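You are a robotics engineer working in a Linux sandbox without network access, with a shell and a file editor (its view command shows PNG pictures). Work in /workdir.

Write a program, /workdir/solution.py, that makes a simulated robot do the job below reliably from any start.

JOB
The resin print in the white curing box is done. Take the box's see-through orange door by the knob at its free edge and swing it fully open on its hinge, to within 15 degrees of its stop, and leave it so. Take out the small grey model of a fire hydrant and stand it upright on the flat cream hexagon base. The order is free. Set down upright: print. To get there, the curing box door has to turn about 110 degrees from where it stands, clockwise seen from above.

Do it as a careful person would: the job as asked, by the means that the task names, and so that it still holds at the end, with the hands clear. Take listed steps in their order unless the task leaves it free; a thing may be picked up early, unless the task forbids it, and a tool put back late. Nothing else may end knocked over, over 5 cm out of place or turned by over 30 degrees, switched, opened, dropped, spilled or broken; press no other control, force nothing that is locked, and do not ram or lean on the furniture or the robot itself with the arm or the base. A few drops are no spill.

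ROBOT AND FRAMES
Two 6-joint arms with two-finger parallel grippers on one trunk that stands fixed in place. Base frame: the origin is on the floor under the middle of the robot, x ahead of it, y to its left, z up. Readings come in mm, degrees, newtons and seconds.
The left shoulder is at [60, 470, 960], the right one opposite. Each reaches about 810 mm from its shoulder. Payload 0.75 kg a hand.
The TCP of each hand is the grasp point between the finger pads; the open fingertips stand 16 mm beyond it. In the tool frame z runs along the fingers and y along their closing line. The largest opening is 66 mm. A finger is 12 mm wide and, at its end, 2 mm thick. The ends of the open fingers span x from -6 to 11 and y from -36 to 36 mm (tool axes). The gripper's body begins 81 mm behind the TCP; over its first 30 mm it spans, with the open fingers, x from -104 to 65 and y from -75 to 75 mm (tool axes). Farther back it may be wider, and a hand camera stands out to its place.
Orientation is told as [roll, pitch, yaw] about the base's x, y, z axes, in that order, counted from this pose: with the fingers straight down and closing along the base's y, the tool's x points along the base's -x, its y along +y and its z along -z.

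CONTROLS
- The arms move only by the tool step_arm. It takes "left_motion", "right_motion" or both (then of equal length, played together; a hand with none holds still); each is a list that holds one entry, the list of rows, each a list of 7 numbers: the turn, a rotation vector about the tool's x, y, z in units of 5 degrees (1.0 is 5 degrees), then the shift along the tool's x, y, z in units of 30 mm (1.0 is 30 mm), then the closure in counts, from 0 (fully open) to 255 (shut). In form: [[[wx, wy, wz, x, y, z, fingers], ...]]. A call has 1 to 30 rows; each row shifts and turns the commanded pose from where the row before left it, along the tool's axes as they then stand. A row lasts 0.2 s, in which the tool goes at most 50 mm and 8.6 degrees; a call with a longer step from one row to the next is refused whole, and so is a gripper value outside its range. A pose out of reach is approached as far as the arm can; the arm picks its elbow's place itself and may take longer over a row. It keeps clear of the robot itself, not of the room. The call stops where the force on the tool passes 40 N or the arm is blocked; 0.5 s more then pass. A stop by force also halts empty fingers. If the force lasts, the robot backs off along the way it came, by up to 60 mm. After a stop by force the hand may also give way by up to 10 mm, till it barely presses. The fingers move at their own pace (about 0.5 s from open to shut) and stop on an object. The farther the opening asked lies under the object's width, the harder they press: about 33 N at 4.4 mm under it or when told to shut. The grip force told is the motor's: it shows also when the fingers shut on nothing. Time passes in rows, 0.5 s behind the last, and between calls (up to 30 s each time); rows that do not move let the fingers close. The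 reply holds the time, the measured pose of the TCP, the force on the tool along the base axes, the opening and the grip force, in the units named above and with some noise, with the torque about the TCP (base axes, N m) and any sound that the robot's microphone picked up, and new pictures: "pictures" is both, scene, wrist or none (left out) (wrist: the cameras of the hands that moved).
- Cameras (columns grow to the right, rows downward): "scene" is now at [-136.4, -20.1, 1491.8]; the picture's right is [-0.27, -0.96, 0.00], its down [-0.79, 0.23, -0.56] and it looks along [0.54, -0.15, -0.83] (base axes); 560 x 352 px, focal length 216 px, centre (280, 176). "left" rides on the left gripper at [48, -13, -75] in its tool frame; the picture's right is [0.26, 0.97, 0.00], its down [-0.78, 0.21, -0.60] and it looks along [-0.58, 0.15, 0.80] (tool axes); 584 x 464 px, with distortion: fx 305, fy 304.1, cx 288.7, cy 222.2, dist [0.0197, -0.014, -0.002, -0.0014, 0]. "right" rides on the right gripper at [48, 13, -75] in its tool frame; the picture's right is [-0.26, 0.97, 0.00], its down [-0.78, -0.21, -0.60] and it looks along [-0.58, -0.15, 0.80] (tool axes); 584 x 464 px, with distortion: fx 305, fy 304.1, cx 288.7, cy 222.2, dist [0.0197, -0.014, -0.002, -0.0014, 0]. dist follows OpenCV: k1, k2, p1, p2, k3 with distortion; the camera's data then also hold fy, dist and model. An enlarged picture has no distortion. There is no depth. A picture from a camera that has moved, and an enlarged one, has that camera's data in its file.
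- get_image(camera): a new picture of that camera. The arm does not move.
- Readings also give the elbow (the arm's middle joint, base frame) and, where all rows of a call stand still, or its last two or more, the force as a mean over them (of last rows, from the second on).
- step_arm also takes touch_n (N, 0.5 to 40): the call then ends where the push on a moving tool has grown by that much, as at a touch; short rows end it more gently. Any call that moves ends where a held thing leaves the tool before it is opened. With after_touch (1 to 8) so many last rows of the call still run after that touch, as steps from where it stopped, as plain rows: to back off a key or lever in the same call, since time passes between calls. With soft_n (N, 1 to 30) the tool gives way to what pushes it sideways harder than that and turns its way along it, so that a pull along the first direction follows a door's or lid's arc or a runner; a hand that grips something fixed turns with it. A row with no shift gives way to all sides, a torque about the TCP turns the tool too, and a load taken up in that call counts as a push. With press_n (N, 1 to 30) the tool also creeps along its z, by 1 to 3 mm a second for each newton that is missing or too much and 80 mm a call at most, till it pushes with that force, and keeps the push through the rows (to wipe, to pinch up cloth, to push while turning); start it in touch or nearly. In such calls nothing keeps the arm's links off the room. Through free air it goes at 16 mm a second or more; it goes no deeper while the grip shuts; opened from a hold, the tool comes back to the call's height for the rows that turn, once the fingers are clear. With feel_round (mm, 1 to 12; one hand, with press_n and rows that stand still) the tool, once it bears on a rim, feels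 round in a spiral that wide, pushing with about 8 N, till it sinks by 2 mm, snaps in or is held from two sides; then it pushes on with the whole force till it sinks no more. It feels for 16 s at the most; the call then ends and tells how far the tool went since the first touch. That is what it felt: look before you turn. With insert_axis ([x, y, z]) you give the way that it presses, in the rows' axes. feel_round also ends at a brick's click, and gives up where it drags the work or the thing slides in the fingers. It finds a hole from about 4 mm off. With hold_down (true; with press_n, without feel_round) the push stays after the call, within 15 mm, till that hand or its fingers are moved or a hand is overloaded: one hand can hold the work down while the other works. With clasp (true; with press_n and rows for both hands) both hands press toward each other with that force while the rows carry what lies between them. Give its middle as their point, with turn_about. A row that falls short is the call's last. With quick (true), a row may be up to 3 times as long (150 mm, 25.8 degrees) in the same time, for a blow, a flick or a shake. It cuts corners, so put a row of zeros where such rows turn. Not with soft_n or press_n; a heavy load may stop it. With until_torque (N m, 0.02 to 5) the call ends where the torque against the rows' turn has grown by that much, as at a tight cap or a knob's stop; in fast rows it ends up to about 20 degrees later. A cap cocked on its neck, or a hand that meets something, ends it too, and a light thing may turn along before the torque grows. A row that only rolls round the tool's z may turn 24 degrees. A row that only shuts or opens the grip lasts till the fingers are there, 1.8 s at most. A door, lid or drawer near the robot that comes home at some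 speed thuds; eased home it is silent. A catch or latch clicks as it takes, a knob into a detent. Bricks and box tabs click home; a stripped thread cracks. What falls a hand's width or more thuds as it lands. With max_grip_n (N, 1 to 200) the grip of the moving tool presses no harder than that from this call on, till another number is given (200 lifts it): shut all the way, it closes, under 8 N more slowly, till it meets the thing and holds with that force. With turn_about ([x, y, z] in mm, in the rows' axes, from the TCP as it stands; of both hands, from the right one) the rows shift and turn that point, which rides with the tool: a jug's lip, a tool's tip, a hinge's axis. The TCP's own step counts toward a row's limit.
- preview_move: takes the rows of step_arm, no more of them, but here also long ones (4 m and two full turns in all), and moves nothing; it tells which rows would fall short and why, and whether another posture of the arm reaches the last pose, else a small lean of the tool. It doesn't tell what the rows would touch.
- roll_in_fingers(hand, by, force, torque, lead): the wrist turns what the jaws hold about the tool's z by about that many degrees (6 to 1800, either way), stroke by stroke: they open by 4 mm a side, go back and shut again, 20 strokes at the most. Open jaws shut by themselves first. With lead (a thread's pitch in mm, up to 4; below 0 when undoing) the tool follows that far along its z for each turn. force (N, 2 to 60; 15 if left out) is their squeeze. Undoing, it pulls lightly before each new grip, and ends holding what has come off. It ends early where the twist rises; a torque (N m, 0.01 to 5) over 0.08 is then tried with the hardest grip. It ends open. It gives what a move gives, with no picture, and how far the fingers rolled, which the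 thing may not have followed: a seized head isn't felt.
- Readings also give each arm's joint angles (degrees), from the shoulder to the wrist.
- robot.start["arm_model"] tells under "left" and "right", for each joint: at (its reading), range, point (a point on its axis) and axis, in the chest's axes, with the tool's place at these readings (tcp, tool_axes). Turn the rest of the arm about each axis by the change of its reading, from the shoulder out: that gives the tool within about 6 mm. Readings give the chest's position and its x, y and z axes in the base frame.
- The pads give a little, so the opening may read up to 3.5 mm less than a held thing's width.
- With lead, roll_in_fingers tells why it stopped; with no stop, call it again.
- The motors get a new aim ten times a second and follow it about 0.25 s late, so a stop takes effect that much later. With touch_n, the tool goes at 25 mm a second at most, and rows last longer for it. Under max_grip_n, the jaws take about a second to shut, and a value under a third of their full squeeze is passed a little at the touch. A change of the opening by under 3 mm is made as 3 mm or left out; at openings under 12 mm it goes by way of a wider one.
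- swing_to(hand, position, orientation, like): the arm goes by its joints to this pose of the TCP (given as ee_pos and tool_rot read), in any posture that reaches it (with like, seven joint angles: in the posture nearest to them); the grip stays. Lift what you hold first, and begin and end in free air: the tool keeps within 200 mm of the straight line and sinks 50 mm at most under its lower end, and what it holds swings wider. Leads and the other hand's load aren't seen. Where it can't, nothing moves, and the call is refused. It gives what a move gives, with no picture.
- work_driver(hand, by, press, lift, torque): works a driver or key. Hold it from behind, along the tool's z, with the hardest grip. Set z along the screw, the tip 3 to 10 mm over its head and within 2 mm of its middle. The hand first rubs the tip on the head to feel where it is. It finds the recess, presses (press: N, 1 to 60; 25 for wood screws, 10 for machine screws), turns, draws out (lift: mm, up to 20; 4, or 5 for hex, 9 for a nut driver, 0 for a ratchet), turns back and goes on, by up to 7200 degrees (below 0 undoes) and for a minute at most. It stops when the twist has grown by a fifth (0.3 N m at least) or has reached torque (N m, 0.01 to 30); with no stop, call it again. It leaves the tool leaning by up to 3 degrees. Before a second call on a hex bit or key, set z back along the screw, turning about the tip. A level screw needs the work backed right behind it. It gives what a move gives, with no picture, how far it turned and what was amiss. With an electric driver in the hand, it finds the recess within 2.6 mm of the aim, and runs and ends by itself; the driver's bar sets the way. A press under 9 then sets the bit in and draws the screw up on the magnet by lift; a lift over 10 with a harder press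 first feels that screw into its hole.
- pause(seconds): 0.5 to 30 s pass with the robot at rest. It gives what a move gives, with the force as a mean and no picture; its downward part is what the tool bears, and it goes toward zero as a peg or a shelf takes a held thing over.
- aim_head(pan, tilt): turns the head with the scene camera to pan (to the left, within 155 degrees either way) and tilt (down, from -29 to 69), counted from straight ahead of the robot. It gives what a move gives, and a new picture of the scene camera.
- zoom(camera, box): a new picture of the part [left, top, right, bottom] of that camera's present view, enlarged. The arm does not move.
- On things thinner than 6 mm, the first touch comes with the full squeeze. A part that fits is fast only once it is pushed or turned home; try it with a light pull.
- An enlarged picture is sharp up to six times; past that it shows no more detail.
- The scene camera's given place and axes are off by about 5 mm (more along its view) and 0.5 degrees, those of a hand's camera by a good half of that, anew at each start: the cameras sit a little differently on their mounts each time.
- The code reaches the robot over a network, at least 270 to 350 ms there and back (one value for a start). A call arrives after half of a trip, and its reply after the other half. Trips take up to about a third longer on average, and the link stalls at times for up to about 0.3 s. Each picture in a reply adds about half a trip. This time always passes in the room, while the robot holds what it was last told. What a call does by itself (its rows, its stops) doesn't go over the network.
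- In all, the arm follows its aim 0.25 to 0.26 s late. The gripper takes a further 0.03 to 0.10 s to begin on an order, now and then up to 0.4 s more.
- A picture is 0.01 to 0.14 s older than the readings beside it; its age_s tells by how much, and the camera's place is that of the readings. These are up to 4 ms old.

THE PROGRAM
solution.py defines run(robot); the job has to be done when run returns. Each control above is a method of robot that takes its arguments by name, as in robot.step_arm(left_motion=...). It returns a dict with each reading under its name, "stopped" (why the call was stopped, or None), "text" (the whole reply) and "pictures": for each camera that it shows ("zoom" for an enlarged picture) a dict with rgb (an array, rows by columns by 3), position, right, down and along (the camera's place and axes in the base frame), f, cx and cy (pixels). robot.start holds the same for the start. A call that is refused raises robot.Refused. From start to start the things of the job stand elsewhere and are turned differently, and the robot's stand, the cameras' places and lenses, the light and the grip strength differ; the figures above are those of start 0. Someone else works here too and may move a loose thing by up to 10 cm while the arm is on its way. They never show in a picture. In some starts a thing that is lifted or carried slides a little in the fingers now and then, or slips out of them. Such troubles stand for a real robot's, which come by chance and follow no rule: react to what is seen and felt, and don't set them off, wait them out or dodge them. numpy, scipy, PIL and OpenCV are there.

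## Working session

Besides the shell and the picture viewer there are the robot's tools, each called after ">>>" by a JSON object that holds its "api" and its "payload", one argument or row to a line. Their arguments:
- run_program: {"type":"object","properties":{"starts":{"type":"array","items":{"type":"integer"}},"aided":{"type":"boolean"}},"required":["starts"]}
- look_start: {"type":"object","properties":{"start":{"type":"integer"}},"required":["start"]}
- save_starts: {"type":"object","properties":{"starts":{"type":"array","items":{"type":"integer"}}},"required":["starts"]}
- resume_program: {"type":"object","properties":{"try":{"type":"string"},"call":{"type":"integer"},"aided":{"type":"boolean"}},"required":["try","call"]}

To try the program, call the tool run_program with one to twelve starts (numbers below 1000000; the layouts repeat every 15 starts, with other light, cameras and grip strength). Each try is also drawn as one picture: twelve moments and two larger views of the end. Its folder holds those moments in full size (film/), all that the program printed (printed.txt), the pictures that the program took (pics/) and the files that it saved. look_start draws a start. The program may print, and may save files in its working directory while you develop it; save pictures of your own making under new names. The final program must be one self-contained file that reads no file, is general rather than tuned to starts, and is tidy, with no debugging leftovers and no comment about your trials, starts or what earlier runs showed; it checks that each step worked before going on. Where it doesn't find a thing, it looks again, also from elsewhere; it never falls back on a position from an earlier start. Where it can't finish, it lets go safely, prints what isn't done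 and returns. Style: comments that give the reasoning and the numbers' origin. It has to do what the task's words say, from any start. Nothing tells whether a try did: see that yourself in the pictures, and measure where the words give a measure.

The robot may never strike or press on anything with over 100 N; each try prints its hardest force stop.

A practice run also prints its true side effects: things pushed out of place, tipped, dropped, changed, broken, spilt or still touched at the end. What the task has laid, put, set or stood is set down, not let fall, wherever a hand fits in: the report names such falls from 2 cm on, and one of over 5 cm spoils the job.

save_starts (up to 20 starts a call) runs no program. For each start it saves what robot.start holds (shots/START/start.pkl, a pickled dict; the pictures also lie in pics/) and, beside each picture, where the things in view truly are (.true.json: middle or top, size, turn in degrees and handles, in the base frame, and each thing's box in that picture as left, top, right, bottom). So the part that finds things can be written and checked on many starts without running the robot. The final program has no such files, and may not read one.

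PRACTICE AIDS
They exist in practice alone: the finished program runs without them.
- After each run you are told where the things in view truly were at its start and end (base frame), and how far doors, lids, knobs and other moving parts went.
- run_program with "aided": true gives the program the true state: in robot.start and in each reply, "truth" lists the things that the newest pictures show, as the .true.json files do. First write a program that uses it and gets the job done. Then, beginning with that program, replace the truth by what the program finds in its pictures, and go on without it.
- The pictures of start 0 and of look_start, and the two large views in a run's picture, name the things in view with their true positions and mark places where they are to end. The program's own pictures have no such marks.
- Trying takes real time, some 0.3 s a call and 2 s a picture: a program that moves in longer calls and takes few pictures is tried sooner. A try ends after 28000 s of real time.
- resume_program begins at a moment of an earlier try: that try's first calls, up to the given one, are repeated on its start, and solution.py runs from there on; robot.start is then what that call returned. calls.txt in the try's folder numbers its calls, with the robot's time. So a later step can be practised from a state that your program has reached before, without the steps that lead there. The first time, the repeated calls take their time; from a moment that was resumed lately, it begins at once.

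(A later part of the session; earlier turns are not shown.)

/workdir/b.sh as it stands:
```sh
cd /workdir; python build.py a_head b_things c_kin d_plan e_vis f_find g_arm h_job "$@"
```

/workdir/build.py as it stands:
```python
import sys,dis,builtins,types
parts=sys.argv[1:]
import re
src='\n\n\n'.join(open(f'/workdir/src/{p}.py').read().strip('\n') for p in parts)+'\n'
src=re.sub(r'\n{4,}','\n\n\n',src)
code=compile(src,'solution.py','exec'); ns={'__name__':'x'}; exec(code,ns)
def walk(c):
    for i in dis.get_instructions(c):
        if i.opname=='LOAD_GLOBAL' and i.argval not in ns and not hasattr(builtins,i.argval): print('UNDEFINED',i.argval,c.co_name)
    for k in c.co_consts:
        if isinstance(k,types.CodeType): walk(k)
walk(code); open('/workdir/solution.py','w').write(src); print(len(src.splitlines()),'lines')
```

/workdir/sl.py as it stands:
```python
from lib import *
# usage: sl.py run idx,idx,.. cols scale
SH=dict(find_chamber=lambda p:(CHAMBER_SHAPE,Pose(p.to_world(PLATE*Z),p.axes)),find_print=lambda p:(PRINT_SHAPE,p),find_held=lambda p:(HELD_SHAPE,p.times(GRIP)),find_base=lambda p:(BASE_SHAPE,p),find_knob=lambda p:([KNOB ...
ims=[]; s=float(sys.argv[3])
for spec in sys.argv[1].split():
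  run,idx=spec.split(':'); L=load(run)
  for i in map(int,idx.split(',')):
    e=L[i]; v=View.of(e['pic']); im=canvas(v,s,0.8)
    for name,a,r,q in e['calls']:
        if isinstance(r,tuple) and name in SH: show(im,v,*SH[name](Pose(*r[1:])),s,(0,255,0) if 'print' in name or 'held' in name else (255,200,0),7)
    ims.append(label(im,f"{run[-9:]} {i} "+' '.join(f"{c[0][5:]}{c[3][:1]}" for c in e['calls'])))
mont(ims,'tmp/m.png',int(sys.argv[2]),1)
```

>>> {"api": "run_program", "payload": {
  "starts": [78,79,80,81,82,83,84,85,86,87,89,268]
}}

```text
start 78: the program ran to its end; ended at 192 s after 85 calls; force stops 0; side effects: none; picture: runs/042_start78/film.png
truly, at the start (base frame, mm): curing box door middle [509.0, -63.0, 906.0], turned to 0.0 degrees (shut 0.0, open 110.0); hydrant print middle [543.0, -20.0, 851.0], turned 45.0 degrees; bare hexagon base middle [660.0, -188.0, 767.0], turned -44.0 degrees; curing box middle [580.0, 14.0, 877.0], turned 45.0 degrees
truly, at the end (base frame, mm): curing box door middle [344.0, -35.0, 906.0], turned to 106.5 degrees (shut 0.0, open 110.0); hydrant print middle [658.0, -188.0, 802.0], turned 75.0 degrees; bare hexagon base middle [660.0, -188.0, 767.0], turned -44.0 degrees
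truly, parts that move: curing box door turns from 0 (shut) to 110 (open) degrees: 0 at the start, 0 to 106.5 on the way, 106.5 at the end; start key slides from 0 (shut) to 2 (open) mm: -0 at the start, -0 to -0 on the way, -0 at the end; shaker switch turns from -9 (shut) to 9 (open) degrees: -9 at the start, -9 to -9 on the way, -9 at the end; shaker cup slides from 0 (shut) to 4 (open) mm: -0 at the start, -0 to -0 on the way, -0 at the end; turntable switch turns from -9 (shut) to 9 (open) degrees: -9 at the start, -9 to -9 on the way, -9 at the end; curing plate turns from 0 (shut) to 360 (open) degrees: 0.1 at the start, 0.1 to 1 on the way, 0.9 at the end
The door is open.
The print stands on the base.

start 79: the program ran to its end; ended at 367 s after 162 calls; force stops 0; side effects: none; picture: runs/042_start79/film.png
truly, at the start (base frame, mm): curing box door middle [438.0, 8.0, 906.0], turned to 0.0 degrees (shut 0.0, open 110.0); bare hexagon base middle [669.0, -267.0, 767.0], turned -21.0 degrees; curing box middle [509.0, 84.0, 877.0], turned 45.0 degrees; rough round base middle [711.0, 10.0, 764.0], turned 45.0 degrees
truly, at the end (base frame, mm): curing box door middle [289.0, 15.0, 906.0], turned to 91.2 degrees (shut 0.0, open 110.0); hydrant print middle [670.0, -268.0, 802.0], turned -21.0 degrees; bare hexagon base middle [669.0, -267.0, 767.0], turned -21.0 degrees
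truly, parts that move: curing box door turns from 0 (shut) to 110 (open) degrees: 0 at the start, 0 to 97.6 on the way, 91.2 at the end; start key slides from 0 (shut) to 2 (open) mm: -0 at the start, -0 to -0 on the way, -0 at the end; shaker switch turns from -9 (shut) to 9 (open) degrees: -9 at the start, -9 to -9 on the way, -9 at the end; shaker cup slides from 0 (shut) to 4 (open) mm: -0 at the start, -0 to -0 on the way, -0 at the end; turntable switch turns from -9 (shut) to 9 (open) degrees: -9 at the start, -9 to -9 on the way, -9 at the end; curing plate turns from 0 (shut) to 360 (open) degrees: 0 at the start, 0 to 1 on the way, 1 at the end
Not done: the door is open by only about 91 degrees.
The print stands on the base.

start 80: the program ran to its end; ended at 246 s after 96 calls; force stops 0; side effects: none; picture: runs/042_start80/film.png
truly, at the start (base frame, mm): curing box door middle [509.0, -63.0, 906.0], turned to 0.0 degrees (shut 0.0, open 110.0); bare hexagon base middle [624.0, -200.0, 767.0], turned 116.0 degrees; start key middle [551.0, -99.0, 793.0], slid to -0.0 (shut 0.0, open 2.0); curing box middle [580.0, 14.0, 877.0], turned 45.0 degrees
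truly, at the end (base frame, mm): curing box door middle [344.0, -33.0, 906.0], turned to 106.6 degrees (shut 0.0, open 110.0); hydrant print middle [627.0, -196.0, 802.0], turned 13.0 degrees; bare hexagon base middle [624.0, -200.0, 767.0], turned 116.0 degrees
truly, parts that move: curing box door turns from 0 (shut) to 110 (open) degrees: 0 at the start, 0 to 106.6 on the way, 106.6 at the end; start key slides from 0 (shut) to 2 (open) mm: -0 at the start, -0 to -0 on the way, -0 at the end; shaker switch turns from -9 (shut) to 9 (open) degrees: -9 at the start, -9 to -9 on the way, -9 at the end; shaker cup slides from 0 (shut) to 4 (open) mm: -0 at the start, -0 to -0 on the way, -0 at the end; turntable switch turns from -9 (shut) to 9 (open) degrees: -9 at the start, -9 to -9 on the way, -9 at the end; curing plate turns from 0 (shut) to 360 (open) degrees: 0.1 at the start, -4.3 to 0.4 on the way, -4.1 at the end; turntable platter turns from 0 (shut) to 360 (open) degrees: -0 at the start, -0 to -0 on the way, -0 at the end
The print is not where it stood; backing out to look again.
The door is open.
The print stands on the base.

start 81: the program ran to its end; ended at 167 s after 77 calls; force stops 0; side effects: none; picture: runs/042_start81/film.png
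truly, at the start (base frame, mm): curing box door middle [465.0, -104.0, 906.0], turned to 0.0 degrees (shut 0.0, open 110.0); bare hexagon base middle [506.0, -349.0, 767.0], turned 138.0 degrees; curing box middle [570.0, -100.0, 877.0], turned 0.0 degrees; start key middle [470.0, -160.0, 793.0], slid to -0.0 (shut 0.0, open 2.0); rough round base middle [660.0, -295.0, 764.0], turned 0.0 degrees; unpainted plaque middle [665.0, -370.0, 762.0], turned -84.0 degrees
truly, at the end (base frame, mm): curing box door middle [368.0, 29.0, 906.0], turned to 104.6 degrees (shut 0.0, open 110.0); hydrant print middle [507.0, -345.0, 802.0], turned -2.0 degrees; bare hexagon base middle [506.0, -349.0, 767.0], turned 138.0 degrees
truly, parts that move: curing box door turns from 0 (shut) to 110 (open) degrees: 0 at the start, 0 to 104.6 on the way, 104.6 at the end; start key slides from 0 (shut) to 2 (open) mm: -0 at the start, -0 to -0 on the way, -0 at the end; shaker switch turns from -9 (shut) to 9 (open) degrees: -9 at the start, -9 to -9 on the way, -9 at the end; shaker cup slides from 0 (shut) to 4 (open) mm: -0 at the start, -0 to -0 on the way, -0 at the end; turntable switch turns from -9 (shut) to 9 (open) degrees: -9 at the start, -9 to -9 on the way, -9 at the end; curing plate turns from 0 (shut) to 360 (open) degrees: 0.4 at the start, 0.4 to 0.9 on the way, 0.9 at the end
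The door is open.
The print stands on the base.

start 82: the program ran to its end; ended at 379 s after 158 calls; force stops 0; side effects: none; picture: runs/042_start82/film.png
truly, at the start (base frame, mm): curing box door middle [544.0, -27.0, 906.0], turned to 0.0 degrees (shut 0.0, open 110.0); bare hexagon base middle [702.0, -229.0, 767.0], turned -72.0 degrees; curing box middle [615.0, 49.0, 877.0], turned 45.0 degrees
truly, at the end (base frame, mm): curing box door middle [380.0, -3.0, 906.0], turned to 107.7 degrees (shut 0.0, open 110.0); hydrant print middle [700.0, -227.0, 802.0], turned 5.0 degrees; bare hexagon base middle [702.0, -229.0, 767.0], turned -72.0 degrees
truly, parts that move: curing box door turns from 0 (shut) to 110 (open) degrees: 0 at the start, 0 to 108.1 on the way, 107.7 at the end; start key slides from 0 (shut) to 2 (open) mm: -0 at the start, -0 to -0 on the way, -0 at the end; shaker switch turns from -9 (shut) to 9 (open) degrees: -9 at the start, -9 to -9 on the way, -9 at the end; shaker cup slides from 0 (shut) to 4 (open) mm: -0 at the start, -0 to -0 on the way, -0 at the end; turntable switch turns from -9 (shut) to 9 (open) degrees: -9 at the start, -9 to -9 on the way, -9 at the end; curing plate turns from 0 (shut) to 360 (open) degrees: 0.2 at the start, -1 to 0.2 on the way, -1 at the end; turntable platter turns from 0 (shut) to 360 (open) degrees: -0 at the start, -0 to -0 on the way, -0 at the end
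Trouble: the fingers do not get to the print.
Trouble: the fingers do not get to the print.
The door is open.
The print stands on the base.

start 83: the program ran to its end; ended at 169 s after 80 calls; force stops 0; side effects: none; picture: runs/042_start83/film.png
truly, at the start (base frame, mm): curing box door middle [473.0, -27.0, 906.0], turned to 0.0 degrees (shut 0.0, open 110.0); bare hexagon base middle [514.0, -161.0, 767.0], turned 22.0 degrees; curing box middle [544.0, 49.0, 877.0], turned 45.0 degrees
truly, at the end (base frame, mm): curing box door middle [308.0, 0.0, 906.0], turned to 108.9 degrees (shut 0.0, open 110.0); hydrant print middle [515.0, -158.0, 802.0], turned 15.0 degrees; bare hexagon base middle [514.0, -160.0, 767.0], turned 22.0 degrees
truly, parts that move: curing box door turns from 0 (shut) to 110 (open) degrees: 0 at the start, 0 to 108.9 on the way, 108.9 at the end; start key slides from 0 (shut) to 2 (open) mm: -0 at the start, -0 to -0 on the way, -0 at the end; shaker switch turns from -9 (shut) to 9 (open) degrees: -9 at the start, -9 to -9 on the way, -9 at the end; shaker cup slides from 0 (shut) to 4 (open) mm: -0 at the start, -0 to -0 on the way, -0 at the end; turntable switch turns from -9 (shut) to 9 (open) degrees: -9 at the start, -9 to -9 on the way, -9 at the end; curing plate turns from 0 (shut) to 360 (open) degrees: 0 at the start, 0 to 0.6 on the way, 0.6 at the end
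The door is open.
The print stands on the base.

start 84: the program ran to its end; ended at 196 s after 91 calls; force stops 0; side effects: none; picture: runs/042_start84/film.png
truly, at the start (base frame, mm): curing box door middle [473.0, -27.0, 906.0], turned to 0.0 degrees (shut 0.0, open 110.0); bare hexagon base middle [622.0, -263.0, 767.0], turned 133.0 degrees; curing box middle [544.0, 49.0, 877.0], turned 45.0 degrees; curing plate middle [544.0, 49.0, 821.0], turned to 0.0 degrees (shut 0.0, open 360.0)
truly, at the end (base frame, mm): curing box door middle [312.0, -6.0, 906.0], turned to 104.4 degrees (shut 0.0, open 110.0); hydrant print middle [621.0, -262.0, 802.0], turned -8.0 degrees; bare hexagon base middle [622.0, -263.0, 767.0], turned 133.0 degrees
truly, parts that move: curing box door turns from 0 (shut) to 110 (open) degrees: 0 at the start, 0 to 104.4 on the way, 104.4 at the end; curing plate turns from 0 (shut) to 360 (open) degrees: 0 at the start, 0 to 0.1 on the way, 0.1 at the end; start key slides from 0 (shut) to 2 (open) mm: -0 at the start, -0 to -0 on the way, -0 at the end; shaker switch turns from -9 (shut) to 9 (open) degrees: -9 at the start, -9 to -9 on the way, -9 at the end; shaker cup slides from 0 (shut) to 4 (open) mm: -0 at the start, -0 to -0 on the way, -0 at the end; turntable switch turns from -9 (shut) to 9 (open) degrees: -9 at the start, -9 to -9 on the way, -9 at the end; turntable platter turns from 0 (shut) to 360 (open) degrees: -0 at the start, -0 to -0 on the way, -0 at the end
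The print is not where it stood; backing out to look again.
The door is open.
The print stands on the base.

start 85: the program ran to its end; ended at 173 s after 84 calls; force stops 0; side effects: none; picture: runs/042_start85/film.png
truly, at the start (base frame, mm): curing box door middle [473.0, 43.0, 906.0], turned to 0.0 degrees (shut 0.0, open 110.0); bare hexagon base middle [624.0, -184.0, 767.0], turned 25.0 degrees; curing box middle [544.0, 120.0, 877.0], turned 45.0 degrees
truly, at the end (base frame, mm): curing box door middle [312.0, 64.0, 906.0], turned to 104.0 degrees (shut 0.0, open 110.0); hydrant print middle [623.0, -182.0, 802.0], turned 13.0 degrees; bare hexagon base middle [624.0, -184.0, 767.0], turned 25.0 degrees
truly, parts that move: curing box door turns from 0 (shut) to 110 (open) degrees: 0 at the start, 0 to 104 on the way, 104 at the end; start key slides from 0 (shut) to 2 (open) mm: -0 at the start, -0 to -0 on the way, -0 at the end; shaker switch turns from -9 (shut) to 9 (open) degrees: -9 at the start, -9 to -9 on the way, -9 at the end; shaker cup slides from 0 (shut) to 4 (open) mm: -0 at the start, -0 to -0 on the way, -0 at the end; turntable switch turns from -9 (shut) to 9 (open) degrees: -9 at the start, -9 to -9 on the way, -9 at the end; curing plate turns from 0 (shut) to 360 (open) degrees: 0.1 at the start, 0.1 to 0.8 on the way, 0.8 at the end
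The door is open.
The print stands on the base.

start 86: the program ran to its end; ended at 181 s after 87 calls; force stops 0; side effects: none; picture: runs/042_start86/film.png
truly, at the start (base frame, mm): curing box door middle [515.0, -54.0, 906.0], turned to 0.0 degrees (shut 0.0, open 110.0); bare hexagon base middle [602.0, -325.0, 767.0], turned -162.0 degrees; start key middle [520.0, -110.0, 793.0], slid to -0.0 (shut 0.0, open 2.0); curing box middle [620.0, -50.0, 877.0], turned 0.0 degrees; rough round base middle [710.0, -245.0, 764.0], turned 0.0 degrees; unpainted plaque middle [715.0, -320.0, 762.0], turned -84.0 degrees
truly, at the end (base frame, mm): curing box door middle [418.0, 83.0, 906.0], turned to 106.8 degrees (shut 0.0, open 110.0); hydrant print middle [603.0, -321.0, 802.0], turned -1.0 degrees; bare hexagon base middle [602.0, -325.0, 767.0], turned -162.0 degrees
truly, parts that move: curing box door turns from 0 (shut) to 110 (open) degrees: 0 at the start, 0 to 106.8 on the way, 106.8 at the end; start key slides from 0 (shut) to 2 (open) mm: -0 at the start, -0 to -0 on the way, -0 at the end; shaker switch turns from -9 (shut) to 9 (open) degrees: -9 at the start, -9 to -9 on the way, -9 at the end; shaker cup slides from 0 (shut) to 4 (open) mm: -0 at the start, -0 to -0 on the way, -0 at the end; turntable switch turns from -9 (shut) to 9 (open) degrees: -9 at the start, -9 to -9 on the way, -9 at the end; curing plate turns from 0 (shut) to 360 (open) degrees: -0.9 at the start, -0.9 to -0.6 on the way, -0.6 at the end
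The door is open.
The print stands on the base.

start 87: the program ran to its end; ended at 231 s after 95 calls; force stops 0; side effects: none; picture: runs/042_start87/film.png
truly, at the start (base frame, mm): curing box door middle [509.0, -63.0, 906.0], turned to 0.0 degrees (shut 0.0, open 110.0); hydrant print middle [543.0, -20.0, 851.0], turned 45.0 degrees; bare hexagon base middle [646.0, -168.0, 767.0], turned 105.0 degrees; curing box middle [580.0, 14.0, 877.0], turned 45.0 degrees
truly, at the end (base frame, mm): curing box door middle [345.0, -38.0, 906.0], turned to 106.7 degrees (shut 0.0, open 110.0); hydrant print middle [649.0, -166.0, 802.0], turned 34.0 degrees; bare hexagon base middle [646.0, -168.0, 767.0], turned 105.0 degrees
truly, parts that move: curing box door turns from 0 (shut) to 110 (open) degrees: 0 at the start, 0 to 106.7 on the way, 106.7 at the end; start key slides from 0 (shut) to 2 (open) mm: -0 at the start, -0 to -0 on the way, -0 at the end; shaker switch turns from -9 (shut) to 9 (open) degrees: -9 at the start, -9 to -9 on the way, -9 at the end; shaker cup slides from 0 (shut) to 4 (open) mm: -0 at the start, -0 to -0 on the way, -0 at the end; turntable switch turns from -9 (shut) to 9 (open) degrees: -9 at the start, -9 to -9 on the way, -9 at the end; curing plate turns from 0 (shut) to 360 (open) degrees: -0 at the start, -0 to 0.1 on the way, -0 at the end; turntable platter turns from 0 (shut) to 360 (open) degrees: -0 at the start, -0 to -0 on the way, -0 at the end
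The print is not where it stood; backing out to look again.
The door is open.
The print stands on the base.

start 89: the program ran to its end; ended at 278 s after 117 calls; force stops 0; side effects: none; picture: runs/042_start89/film.png
truly, at the start (base frame, mm): curing box door middle [473.0, -27.0, 906.0], turned to 0.0 degrees (shut 0.0, open 110.0); bare hexagon base middle [693.0, -337.0, 767.0], turned -106.0 degrees; curing box middle [544.0, 49.0, 877.0], turned 45.0 degrees; start key middle [516.0, -64.0, 793.0], slid to -0.0 (shut 0.0, open 2.0)
truly, at the end (base frame, mm): curing box door middle [311.0, -5.0, 906.0], turned to 105.2 degrees (shut 0.0, open 110.0); hydrant print middle [694.0, -334.0, 802.0], turned 1.0 degrees; bare hexagon base middle [693.0, -337.0, 767.0], turned -106.0 degrees
truly, parts that move: curing box door turns from 0 (shut) to 110 (open) degrees: 0 at the start, 0 to 105.2 on the way, 105.2 at the end; start key slides from 0 (shut) to 2 (open) mm: -0 at the start, -0 to -0 on the way, -0 at the end; shaker switch turns from -9 (shut) to 9 (open) degrees: -9 at the start, -9 to -9 on the way, -9 at the end; shaker cup slides from 0 (shut) to 4 (open) mm: -0 at the start, -0 to -0 on the way, -0 at the end; turntable switch turns from -9 (shut) to 9 (open) degrees: -9 at the start, -9 to -9 on the way, -9 at the end; curing plate turns from 0 (shut) to 360 (open) degrees: 0 at the start, 0 to 2.2 on the way, 2 at the end; turntable platter turns from 0 (shut) to 360 (open) degrees: -0 at the start, -0 to -0 on the way, -0 at the end
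The print is not where it stood; backing out to look again.
The print is not where it stood; backing out to look again.
The door is open.
The print stands on the base.

start 268: the program ran to its end; ended at 462 s after 172 calls; force stops 0; side effects: none; picture: runs/042_start268/film.png
truly, at the start (base frame, mm): curing box door middle [304.0, 317.0, 906.0], turned to 0.0 degrees (shut 0.0, open 110.0); bare hexagon base middle [628.0, 337.0, 767.0], turned 20.0 degrees; curing box middle [302.0, 421.0, 877.0], turned 89.0 degrees; unpainted plaque middle [570.0, 515.0, 762.0], turned 6.0 degrees; shaker cup middle [685.0, 580.0, 841.0], slid to -0.0 (shut 0.0, open 4.0)
truly, at the end (base frame, mm): curing box door middle [304.0, 317.0, 906.0], turned to 0.0 degrees (shut 0.0, open 110.0); bare hexagon base middle [628.0, 337.0, 767.0], turned 20.0 degrees; curing box middle [302.0, 421.0, 877.0], turned 89.0 degrees; shaker cup middle [685.0, 580.0, 841.0], slid to -0.0 (shut 0.0, open 4.0); turntable platter middle [505.0, 780.0, 801.0], turned to -0.0 degrees (shut 0.0, open 360.0); unpainted plaque middle [570.0, 515.0, 762.0], turned 6.0 degrees
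truly, parts that move: curing box door turns from 0 (shut) to 110 (open) degrees: 0 at the start, 0 to 0 on the way, 0 at the end; shaker cup slides from 0 (shut) to 4 (open) mm: -0 at the start, -0 to -0 on the way, -0 at the end; start key slides from 0 (shut) to 2 (open) mm: -0 at the start, -0 to -0 on the way, -0 at the end; turntable platter turns from 0 (shut) to 360 (open) degrees: -0 at the start, -0 to -0 on the way, -0 at the end; shaker switch turns from -9 (shut) to 9 (open) degrees: -9 at the start, -9 to -9 on the way, -9 at the end
Trouble: no hand reaches the knob.
Trouble: no hand reaches the knob.
Trouble: no hand reaches the knob.
Trouble: no hand reaches the knob.
Trouble: no hand reaches the knob.
Trouble: no hand reaches the knob.
Trouble: the print is not to be seen.
Trouble: the print is not to be seen.
Trouble: the print is not to be seen.
Trouble: the print is not to be seen.
Trouble: the print is not to be seen.
Trouble: the print is not to be seen.
Not done: the door is open by only about 0 degrees.
Not done: the print has not been seen standing on the base.
```

```bash
cd /workdir && cat runs/042_start79/calls.txt | cut -c1-110 | head -120; ls runs/042_start79 runs/042_start268/pics | head -40
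```

```text
1 4.6 s step_arm
2 9.0 s step_arm
3 10.6 s aim_head
4 11.1 s zoom
5 11.7 s zoom
6 16.8 s swing_to
7 22.2 s step_arm
8 22.6 s zoom
9 24.9 s step_arm
10 25.3 s zoom
11 27.3 s step_arm
12 27.6 s zoom
13 29.6 s step_arm
14 32.0 s step_arm
15 35.2 s step_arm
16 37.8 s step_arm
17 39.2 s step_arm
18 41.5 s step_arm
19 48.4 s step_arm
20 50.5 s step_arm
21 50.9 s zoom
22 54.3 s swing_to
23 61.1 s step_arm
24 62.8 s step_arm
25 63.1 s zoom
26 65.7 s step_arm
27 66.1 s zoom
28 68.0 s step_arm
29 68.4 s zoom
30 70.0 s step_arm
31 70.3 s zoom
32 71.9 s step_arm
33 73.6 s step_arm
34 75.8 s step_arm
35 78.1 s step_arm
36 80.4 s step_arm
37 82.0 s step_arm
38 84.3 s step_arm
39 91.2 s step_arm
40 93.7 s step_arm
41 94.0 s zoom
42 101.3 s swing_to
43 108.1 s step_arm
44 110.8 s step_arm
45 111.1 s zoom
46 113.8 s step_arm
47 114.1 s zoom
48 116.0 s step_arm
49 116.4 s zoom
50 117.9 s step_arm
51 118.2 s zoom
52 119.8 s step_arm
53 121.5 s step_arm
54 123.8 s step_arm
55 125.5 s step_arm
56 127.7 s step_arm
57 134.7 s step_arm
58 137.8 s step_arm
59 138.2 s zoom
60 144.6 s swing_to
61 151.5 s step_arm
62 154.1 s step_arm
63 154.5 s zoom
64 157.2 s step_arm
65 157.6 s zoom
66 159.5 s step_arm
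67 159.9 s zoom
68 161.5 s step_arm
69 161.8 s zoom
70 163.4 s step_arm
71 165.0 s step_arm
72 167.3 s step_arm
73 169.0 s step_arm
74 171.2 s step_arm
75 178.2 s step_arm
76 181.2 s step_arm
77 181.5 s zoom
78 188.3 s swing_to
79 195.2 s step_arm
80 197.8 s step_arm
81 198.2 s zoom
82 200.8 s step_arm
83 201.1 s zoom
84 203.1 s step_arm
85 203.4 s zoom
86 204.9 s step_arm
87 205.3 s zoom
88 206.9 s step_arm
89 208.6 s step_arm
90 210.9 s step_arm
91 212.7 s step_arm
92 215.0 s step_arm
93 221.9 s step_arm
94 225.0 s step_arm
95 225.4 s zoom
96 229.1 s swing_to
97 235.9 s step_arm
98 238.6 s step_arm
99 238.9 s zoom
100 241.5 s step_arm
101 241.8 s zoom
102 243.8 s step_arm
103 244.1 s zoom
104 245.7 s step_arm
105 246.1 s zoom
106 247.7 s step_arm
107 249.3 s step_arm
108 251.6 s step_arm
109 253.2 s step_arm
110 255.4 s step_arm
111 262.4 s step_arm
112 265.5 s step_arm
113 265.9 s zoom
114 267.6 s aim_head
115 268.1 s zoom
116 268.9 s zoom
117 269.5 s zoom
118 276.7 s swing_to
119 283.2 s step_arm
120 283.6 s zoom
runs/042_start268/pics:
000_left.json
000_left.png
000_right.json
000_right.png
000_scene.json
000_scene.png
004_scene.json
004_scene.png
005_zoom.json
005_zoom.png
006_zoom.json
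006_zoom.png
007_zoom.json
007_zoom.png
008_zoom.json
008_zoom.png
009_zoom.json
009_zoom.png
010_zoom.json
010_zoom.png
011_zoom.json
011_zoom.png
013_zoom.json
013_zoom.png
014_zoom.json
014_zoom.png
015_zoom.json
015_zoom.png
016_zoom.json
016_zoom.png
017_zoom.json
017_zoom.png
018_zoom.json
018_zoom.png
020_scene.json
020_scene.png
021_zoom.json
021_zoom.png
022_zoom.json
```

View /workdir/runs/042_start79/film.png

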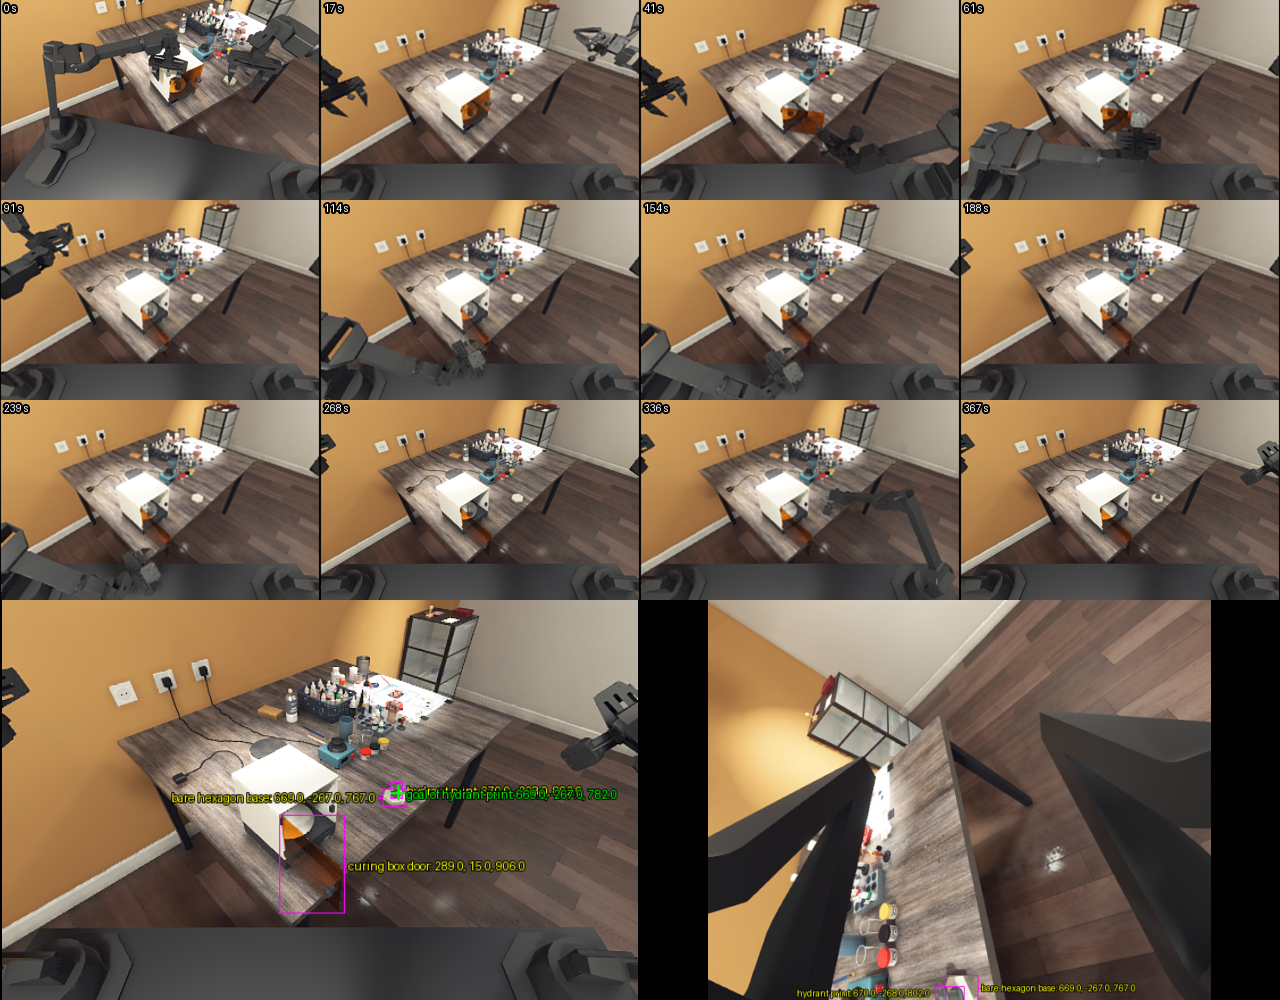

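```bash
cd /workdir && sh b.sh dev
```

```text
1731 lines
```

>>> {"api": "run_program", "payload": {
  "starts": [79,268,82],
  "aided": true
}}

```text
start 79: the program ran to its end; ended at 194 s after 87 calls; force stops 0; side effects: none; picture: runs/043_start79/film.png
truly, at the start (base frame, mm): curing box door middle [438.0, 8.0, 906.0], turned to 0.0 degrees (shut 0.0, open 110.0); bare hexagon base middle [669.0, -267.0, 767.0], turned -21.0 degrees; curing box middle [509.0, 84.0, 877.0], turned 45.0 degrees; rough round base middle [711.0, 10.0, 764.0], turned 45.0 degrees
truly, at the end (base frame, mm): curing box door middle [281.0, 22.0, 906.0], turned to 99.3 degrees (shut 0.0, open 110.0); hydrant print middle [669.0, -270.0, 802.0], turned -22.0 degrees; bare hexagon base middle [669.0, -267.0, 767.0], turned -21.0 degrees
truly, parts that move: curing box door turns from 0 (shut) to 110 (open) degrees: 0 at the start, 0 to 99.3 on the way, 99.3 at the end; start key slides from 0 (shut) to 2 (open) mm: -0 at the start, -0 to -0 on the way, -0 at the end; shaker switch turns from -9 (shut) to 9 (open) degrees: -9 at the start, -9 to -9 on the way, -9 at the end; shaker cup slides from 0 (shut) to 4 (open) mm: -0 at the start, -0 to -0 on the way, -0 at the end; turntable switch turns from -9 (shut) to 9 (open) degrees: -9 at the start, -9 to -9 on the way, -9 at the end; curing plate turns from 0 (shut) to 360 (open) degrees: 0 at the start, 0 to 1.1 on the way, 1 at the end
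The door is open.
The print stands on the base.

start 268: the program ran to its end; ended at 458 s after 159 calls; force stops 0; side effects: none; picture: runs/043_start268/film.png
truly, at the start (base frame, mm): curing box door middle [304.0, 317.0, 906.0], turned to 0.0 degrees (shut 0.0, open 110.0); bare hexagon base middle [628.0, 337.0, 767.0], turned 20.0 degrees; curing box middle [302.0, 421.0, 877.0], turned 89.0 degrees; unpainted plaque middle [570.0, 515.0, 762.0], turned 6.0 degrees; shaker cup middle [685.0, 580.0, 841.0], slid to -0.0 (shut 0.0, open 4.0)
truly, at the end (base frame, mm): curing box door middle [304.0, 317.0, 906.0], turned to 0.0 degrees (shut 0.0, open 110.0); bare hexagon base middle [628.0, 337.0, 767.0], turned 20.0 degrees; curing box middle [302.0, 421.0, 877.0], turned 89.0 degrees; turntable platter middle [505.0, 780.0, 801.0], turned to -0.0 degrees (shut 0.0, open 360.0); curing box cord middle [328.0, 788.0, 771.0]; display turntable middle [505.0, 775.0, 778.0], turned 90.0 degrees; unpainted plaque middle [570.0, 515.0, 762.0], turned 6.0 degrees; shaker cup middle [685.0, 580.0, 841.0], slid to -0.0 (shut 0.0, open 4.0)
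truly, parts that move: curing box door turns from 0 (shut) to 110 (open) degrees: 0 at the start, 0 to 0 on the way, 0 at the end; shaker cup slides from 0 (shut) to 4 (open) mm: -0 at the start, -0 to -0 on the way, -0 at the end; start key slides from 0 (shut) to 2 (open) mm: -0 at the start, -0 to -0 on the way, -0 at the end; turntable platter turns from 0 (shut) to 360 (open) degrees: -0 at the start, -0 to -0 on the way, -0 at the end; shaker switch turns from -9 (shut) to 9 (open) degrees: -9 at the start, -9 to -9 on the way, -9 at the end
Trouble: no hand reaches the knob.
Trouble: no hand reaches the knob.
Trouble: no hand reaches the knob.
Trouble: no hand reaches the knob.
Trouble: no hand reaches the knob.
Trouble: no hand reaches the knob.
Trouble: the print is not to be seen.
Trouble: the print is not to be seen.
Trouble: the print is not to be seen.
Trouble: the print is not to be seen.
Trouble: the print is not to be seen.
Trouble: the print is not to be seen.
Not done: the door is open by only about 0 degrees.
Not done: the print has not been seen standing on the base.

start 82: the program ran to its end; ended at 174 s after 87 calls; force stops 0; side effects: none; picture: runs/043_start82/film.png
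truly, at the start (base frame, mm): curing box door middle [544.0, -27.0, 906.0], turned to 0.0 degrees (shut 0.0, open 110.0); bare hexagon base middle [702.0, -229.0, 767.0], turned -72.0 degrees; curing box middle [615.0, 49.0, 877.0], turned 45.0 degrees
truly, at the end (base frame, mm): curing box door middle [380.0, -4.0, 906.0], turned to 107.7 degrees (shut 0.0, open 110.0); hydrant print middle [703.0, -230.0, 802.0], turned 25.0 degrees; bare hexagon base middle [702.0, -229.0, 767.0], turned -72.0 degrees
truly, parts that move: curing box door turns from 0 (shut) to 110 (open) degrees: 0 at the start, 0 to 108.1 on the way, 107.7 at the end; start key slides from 0 (shut) to 2 (open) mm: -0 at the start, -0 to -0 on the way, -0 at the end; shaker switch turns from -9 (shut) to 9 (open) degrees: -9 at the start, -9 to -9 on the way, -9 at the end; shaker cup slides from 0 (shut) to 4 (open) mm: -0 at the start, -0 to -0 on the way, -0 at the end; turntable switch turns from -9 (shut) to 9 (open) degrees: -9 at the start, -9 to -9 on the way, -9 at the end; curing plate turns from 0 (shut) to 360 (open) degrees: 0.1 at the start, -0.6 to 0.1 on the way, -0.6 at the end
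The door is open.
The print stands on the base.
```

```bash
cd /workdir && head -52 runs/043_start79/dev.txt | cut -c1-190; echo ======; head -16 runs/043_start268/dev.txt | cut -c1-190; echo =====; grep -nE "plan_reach|TRUE hydr|find_print|PRINT" runs/043_start82/dev.txt | cut -c1-170 | head -30
```

```text
   TRUE curing box [509.0, 84.0, 877.0] [  0.   0. 117.] tilt 0 yaw 45.0
  l #1 t=4.6 [ 289.9  473.4 1070.2] err [ 0.4  3.5 -0.3] [-1.2 -0.1  0.1] F [12 -1  7] q [  2 -26 114  -1  90 -51] op 66.1
  r #2 t=9.0 [ 261.4 -470.3 1073. ] err [ 2.  -0.   1.6] [ 0.6 -0.5  0.1] F [11  2  5] q [ -1 -26 113   0  99  49] op 66.1
[0] find_box [0.72, 0.72, 0.72] [498.1  91.1 767.6] moved [-71.9 171.1   7.6] up [0. 0.]
[1] refind_box [0.75, 0.74, 0.74] [499.3  91.4 766.5] moved [ 1.2  0.3 -1.1] [0.  0.  0.1]
[1] find_door [0.52, 0.51, 0.43] -2.6312383284257397
plan_swing Swing(side='right', tilt=40, twist=45, goal=52, joints= 0.9
  swing right [ -1. -26. 113.   0.  99.  49.] [  0. -26. 114. -88. -41. 114.] [  0. -26. 114. -88. -41. 113.]
  r #7 t=22.3 [ 445.8 -113.1  934.6] err [-4.5  0.3 -8.7] [-0.4  0.9  0.6] F [3 3 4] q [ 28  21 109 -88 -42 113] op 66.1
[2] find_knob [0.91, 0.9, 0.66] [460.3 -51.  888.4] moved [ -5.2   2.  -23.1] [0. 0. 0.]
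  r #9 t=25.0 [454.6 -73.3 897. ] err [-0.2 -0.7 -2.7] [-0.2  0.2  0.2] F [-12  -9   3] q [ 33  29 104 -80 -38 107] op 66.1
[3] find_knob [0.94, 0.76, 0.73] [458.9 -47.1 891.7] moved [-1.4  3.9  3.4] [0. 0. 0.]
  r #11 t=27.3 [459.5 -47.8 891.1] err [ 0.6 -0.7 -0.6] [ 0.1  0.5 -0.2] F [-12 -10   4] q [ 35  32  99 -79 -36 109] op 66.1
[4] find_knob [0.97, 0.68, 0.48] [460.6 -47.1 893.8] moved [ 1.7 -0.   2. ] [0. 0. 0.]
  r #14 t=31.9 [410.3 -67.7 897.9] err [-1.9  4.1  4.9] [ 0.7 -0.6  0.4] F [ 9  8 -2] q [ 44  22 119 -31 -27  74] op 19.1
  r #15 t=35.2 [357.1 -73.7 903.5] err [-0.8  5.1  5.6] [ 1.  -0.5  0.3] F [10 15 -2] q [ 60  16 127  33 -30  31] op 18.9
  r #16 t=37.6 [304.  -63.6 908.8] err [-1.7  5.   5.3] [1.3 0.  0.3] F [ 1 -4  5] q [ 76  18 122  79 -46   9] op 18.7
  r #18 t=41.4 [246.7 -92.6 932.7] err [-0.7 -1.1 -4.5] [-0.2  0.1 -0.3] F [ 3 14 -7] q [ 86   9 129  90 -52   4] op 65.5
  r #20 t=50.4 [ 402.6 -625.6 1271.9] err [-0.1  1.9 -3.9] [0.4 0.9 0.1] F [12  3  7] q [  0 -26 114  91 -52   3] op 65.5
   TRUE hydrant prin [472.0, 51.0, 851.0] [-49.5   2.8  91. ] tilt 0 yaw 45.0
[5] refind_box [0.8, 0.8, 0.8] [496.8  90.9 768. ] moved [-2.5 -0.5  1.5] [ 0.   0.  -0.1]
[5] find_door [0.5, 0.49, 0.45] 53.37960856726249
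plan_swing Swing(side='left', tilt=30, twist=0, goal=np.float64(103.0), joints= 0.9
  swing left [  2. -26. 114.  -1.  90. -51.] [   0.  -26.  114.   64.   72. -103.] [   0.  -26.  114.   63.   72. -103.]
  l #24 t=63.0 [243.1 -75.  944.2] err [-2.5  0.5 -3.8] [ 0.2  0.1 -0.3] F [-1 -3  6] q [ -89   40   71   64   71 -104] op 66.1
[6] find_knob [0.93, 0.92, 0.76] [323.8 -86.3 902. ] moved [ 18.3  -1.9 -11. ] [0. 0. 0.]
  l #26 t=66.0 [293.7 -85.9 909.5] err [-8.7 -2.7 -5. ] [ 0.5  0.1 -0.9] F [-4 20  3] q [ -83   46   67   66   66 -103] op 66.1
[7] find_knob [0.99, 0.98, 0.7] [325.2 -86.1 903.7] moved [1.3 0.2 1.6] [0. 0. 0.]
  l #28 t=68.3 [321.2 -88.2 901.6] err [-4.  -2.1 -2.1] [ 0.   0.3 -0.4] F [-5 21  3] q [ -80   48   65   66   64 -102] op 66.1
[8] find_knob [0.99, 0.99, 0.65] [328.1 -87.3 904.4] moved [ 2.9 -1.2  0.7] [0. 0. 0.]
  l #30 t=70.2 [326.5 -88.9 904.6] err [-1.6 -1.6  0.2] [ 0.   0.2 -0.5] F [-6 21  4] q [ -80   48   64   66   63 -101] op 66.1
[9] find_knob [0.99, 0.97, 0.97] [334.5 -89.1 904.5] moved [ 6.4 -1.8  0.2] [0. 0. 0.]
  l #32 t=72.1 [333.5 -91.2 903.5] err [-1.  -2.1 -1. ] [-0.2 -0.1 -0.1] F [-5 22  3] q [ -79   49   62   66   63 -101] op 66.1
  l #34 t=76.0 [284.6 -74.2 904.3] err [-2.2 -3.7  0.8] [-0.   0.  -0.8] F [  2 -20  -5] q [ -82   36   88   78   47 -109] op 18.7
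  l #35 t=78.2 [243.7 -45.  905. ] err [-1.7 -4.   0.7] [-0.1  0.1 -0.5] F [  1 -16  -5] q [ -82   25  107   98   34 -122] op 18.7
  l #36 t=80.5 [212.3  -3.9 905.9] err [-1.4 -4.1  0.9] [-0.2 -0.4 -0.5] F [  1 -15  -5] q [ -79   15  124  134   26 -147] op 18.7
  l #38 t=84.4 [181.5  49.4 935.4] err [ 0.7 -0.3 -3.3] [0.3 0.3 0.2] F [  2 -14  -8] q [ -84    2  135  121   25 -137] op 65.9
  l #40 t=93.9 [ 461.2  555.1 1300.8] err [ 3.7 -0.1 -2.7] [-0.2  0.5  0.1] F [12 -4  6] q [   0  -26  113  106   27 -124] op 65.9
[10] refind_box [0.82, 0.82, 0.81] [496.7  90.9 768. ] moved [-0.1  0.  -0. ] [0. 0. 0.]
[10] find_door [0.73, 0.7, 0.62] 99.20939817803344
[11] find_base [1.0, 0.99, 0.97] [ 658.2 -258.2  766.9] moved [  88.2 -178.2   -1. ] up [0. 0.]
[12] find_base [0.74, 0.74, 0.74] [ 658.8 -258.3  766.4] moved [ 0.6 -0.1 -0.5] up [0. 0.]
[13] find_print [0.18, 0.17, 0.16] None
plan_reach [ 0.  0. 26.] head -6 tilt 42 camtop True q [ 59.  28. 103. -80.  15. -87.] 1.7
  swing right [  0. -26. 114.  91. -52.   3.] [  0. -26. 114. -98.  22. -69.] [  0. -26. 114. -97.  22. -70.]
  r #47 t=111.6 [357.  -60.1 995.7] err [-1.7  0.9  2.7] [ 0.2 -0.2  0. ] F [0 2 6] q [ 63   6 117 -97  22 -70] op 65.5
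[14] find_chamber [0.56, 0.45, 0.38] [509.1  96.4 768.9] moved [12.4  5.4  1. ] [-2.7 -4.8  5.9]
[14] find_print [0.83, 0.57, 0.53] [472.1  62.9 831.8] moved [-31.6 -36.1   0.2] [-1.6 -1.2  0. ]
plan_reach [-3.5  0.  29.5] head 0 tilt 45 camtop True q [ 56.  29. 100. 122. -10.  56.] 1.7
  r #49 t=121.2 [ 467.5 -543.9 1289.3] err [3.4 1.1 0.4] [-0.1  0.3  0.1] F [13  1  6] q [  0 -26 113 -97  22 -71] op 65.5
  swing right [  0. -26. 113. -97.  22. -71.] [  0. -26. 114. 134. -15.  45.] [  0. -26. 114. 135. -15.  43.]
  r #52 t=135.2 [403.6 -15.9 866.4] err [-0.6 -1.4 -1.5] [-0.4  0.1  0.1] F [ -8 -11   6] q [ 56  29 101 123 -10  55] op 65.5
======
   TRUE curing box [302.0, 421.0, 877.0] [  0.   0. 117.] tilt 0 yaw 89.0
  l #1 t=2.1 [ 283.9  470.6 1069.4] err [ 0.5  0.1 -0.9] [-0.1  0.1  0. ] F [13  1  7] q [  0 -26 114   0  92  -5] op 66.0
  r #2 t=5.2 [ 307.5 -469.3 1073.3] err [1.2 0.4 1.3] [-0.2 -0.3 -0. ] F [10  0  5] q [  0 -26 113   0  85   0] op 66.0
[0] find_box [0.47, 0.43, 0.4] [574.1 231.  747.9] moved [  4.1 311.  -12.1] up [0. 0.]
[1] refind_box [0.47, 0.46, 0.46] [607.5 234.  751. ] moved [33.4  3.   3.1] [0.  0.  1.5]
[1] find_door [0.44, 0.39, 0.37] -2.0343112604909033
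plan_swing None 0.1
plan_swing None 0.1
plan_swing None 0.1
PRINT Trouble: no hand reaches the knob.
[2] refind_box [0.46, 0.45, 0.45] [623.7 233.1 770.1] moved [16.2 -0.9 19.1] [0.  0.  2.5]
[2] find_door [0.46, 0.45, 0.28] -1.8624960748310202
plan_swing None 0.1
plan_swing None 0.1
plan_swing None 0.1
PRINT Trouble: no hand reaches the knob.
=====
40:   TRUE hydrant prin [578.0, 14.0, 851.0] [-50.2   2.1  91. ] tilt 0 yaw 45.0
45:[14] find_print [0.21, 0.2, 0.17] None
46:plan_reach [-3.7 -5.4 29.3] head -9 tilt 42 camtop True q [  45.   35.   90.  -38.   10. -137.] 1.8
50:[15] find_print [0.8, 0.74, 0.63] [572.8  25.6 820.9] moved [-31.8 -39.9   1.1] [-0. -0.  0.]
51:plan_reach [-3.5 -0.2 29.5] head 3 tilt 45 camtop True q [ 43.  36.  88.  18.  13. 149.] 1.8
54:[16] find_print [0.18, 0.13, 0.12] None
57:[17] find_print [0.58, 0.36, 0.28] [575.6  30.1 822.1] moved [3.  1.  0.7] [ 0.8 -0.6 -0. ]
60:[18] find_print [0.73, 0.27, 0.24] [577.3  23.9 820.4] moved [-1.2 -0.8 -1.7] [-0.1 -0.1 -0. ]
63:[19] find_print [0.82, 0.3, 0.3] [579.3  21.8 820.8] moved [-1.2  0.5 -0.2] [ 0.2 -0.6 -0. ]
67:[20] find_print [0.83, 0.32, 0.21] [579.   21.8 820. ] moved [0.1 0.1 0. ] [ 0.1 -0.7 -0. ]
70:   TRUE hydrant prin [582.0, 14.0, 859.0] [-47.4  -0.7  99. ] tilt 1 yaw 45.0
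72:   TRUE hydrant prin [516.0, -58.0, 864.0] [-145.    -4.9  104. ] tilt 1 yaw 44.0
76:   TRUE hydrant prin [629.0, -200.0, 829.0] [-165.5 -185.3   69. ] tilt 6 yaw 25.0
80:   TRUE hydrant prin [699.0, -217.0, 833.0] [-128.  -246.8   73. ] tilt 0 yaw 25.0
82:   TRUE hydrant prin [701.0, -218.0, 824.0] [-127.3 -248.9   64. ] tilt 1 yaw 25.0
86:   TRUE hydrant prin [699.0, -230.0, 818.0] [-137.2 -256.    58. ] tilt 0 yaw 25.0
88:   TRUE hydrant prin [702.0, -231.0, 809.0] [-135.8 -258.8   49. ] tilt 1 yaw 25.0
90:   TRUE hydrant prin [703.0, -231.0, 806.0] [-135.1 -259.5   46. ] tilt 1 yaw 25.0
92:   TRUE hydrant prin [702.0, -230.0, 803.0] [-135.1 -258.1   43. ] tilt 1 yaw 25.0
95:   TRUE hydrant prin [703.0, -230.0, 802.0] [-134.4 -258.8   42. ] tilt 0 yaw 25.0
102:[30] find_print [0.72, 0.72, 0.72] [ 697.9 -220.2  785.5] moved [ 2.6 -3.6 -1. ] [-0.1 -0.3 -0. ]
103:PRINT The door is open.
104:PRINT The print stands on the base.
```

```bash
cd /workdir && ls runs/042_start79/pics | grep png | tr '\n' ' '; cat runs/042_start79/pics/042_zoom.json; python sl.py '043_start268:0,1' 2 1.2
```

```text
000_left.png 000_right.png 000_scene.png 004_scene.png 005_zoom.png 006_zoom.png 011_zoom.png 013_zoom.png 016_zoom.png 028_zoom.png 034_zoom.png 036_zoom.png 039_zoom.png 041_zoom.png 054_zoom.png 060_zoom.png 062_zoom.png 065_zoom.png 067_zoom.png 077_zoom.png 083_zoom.png 085_zoom.png 087_zoom.png 089_zoom.png 099_zoom.png 104_zoom.png 107_zoom.png 109_zoom.png 111_zoom.png 121_zoom.png 126_zoom.png 128_zoom.png 130_zoom.png 132_zoom.png 142_zoom.png 143_scene.png 144_zoom.png 145_zoom.png 146_zoom.png 150_zoom.png 156_zoom.png 158_zoom.png 160_zoom.png 162_zoom.png 164_zoom.png 166_zoom.png 169_zoom.png 173_zoom.png 176_zoom.png 177_zoom.png 181_zoom.png 182_zoom.png 192_zoom.png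 193_scene.png 194_zoom.png 195_zoom.png 196_zoom.png cat: runs/042_start79/pics/042_zoom.json: No such file or directory
```

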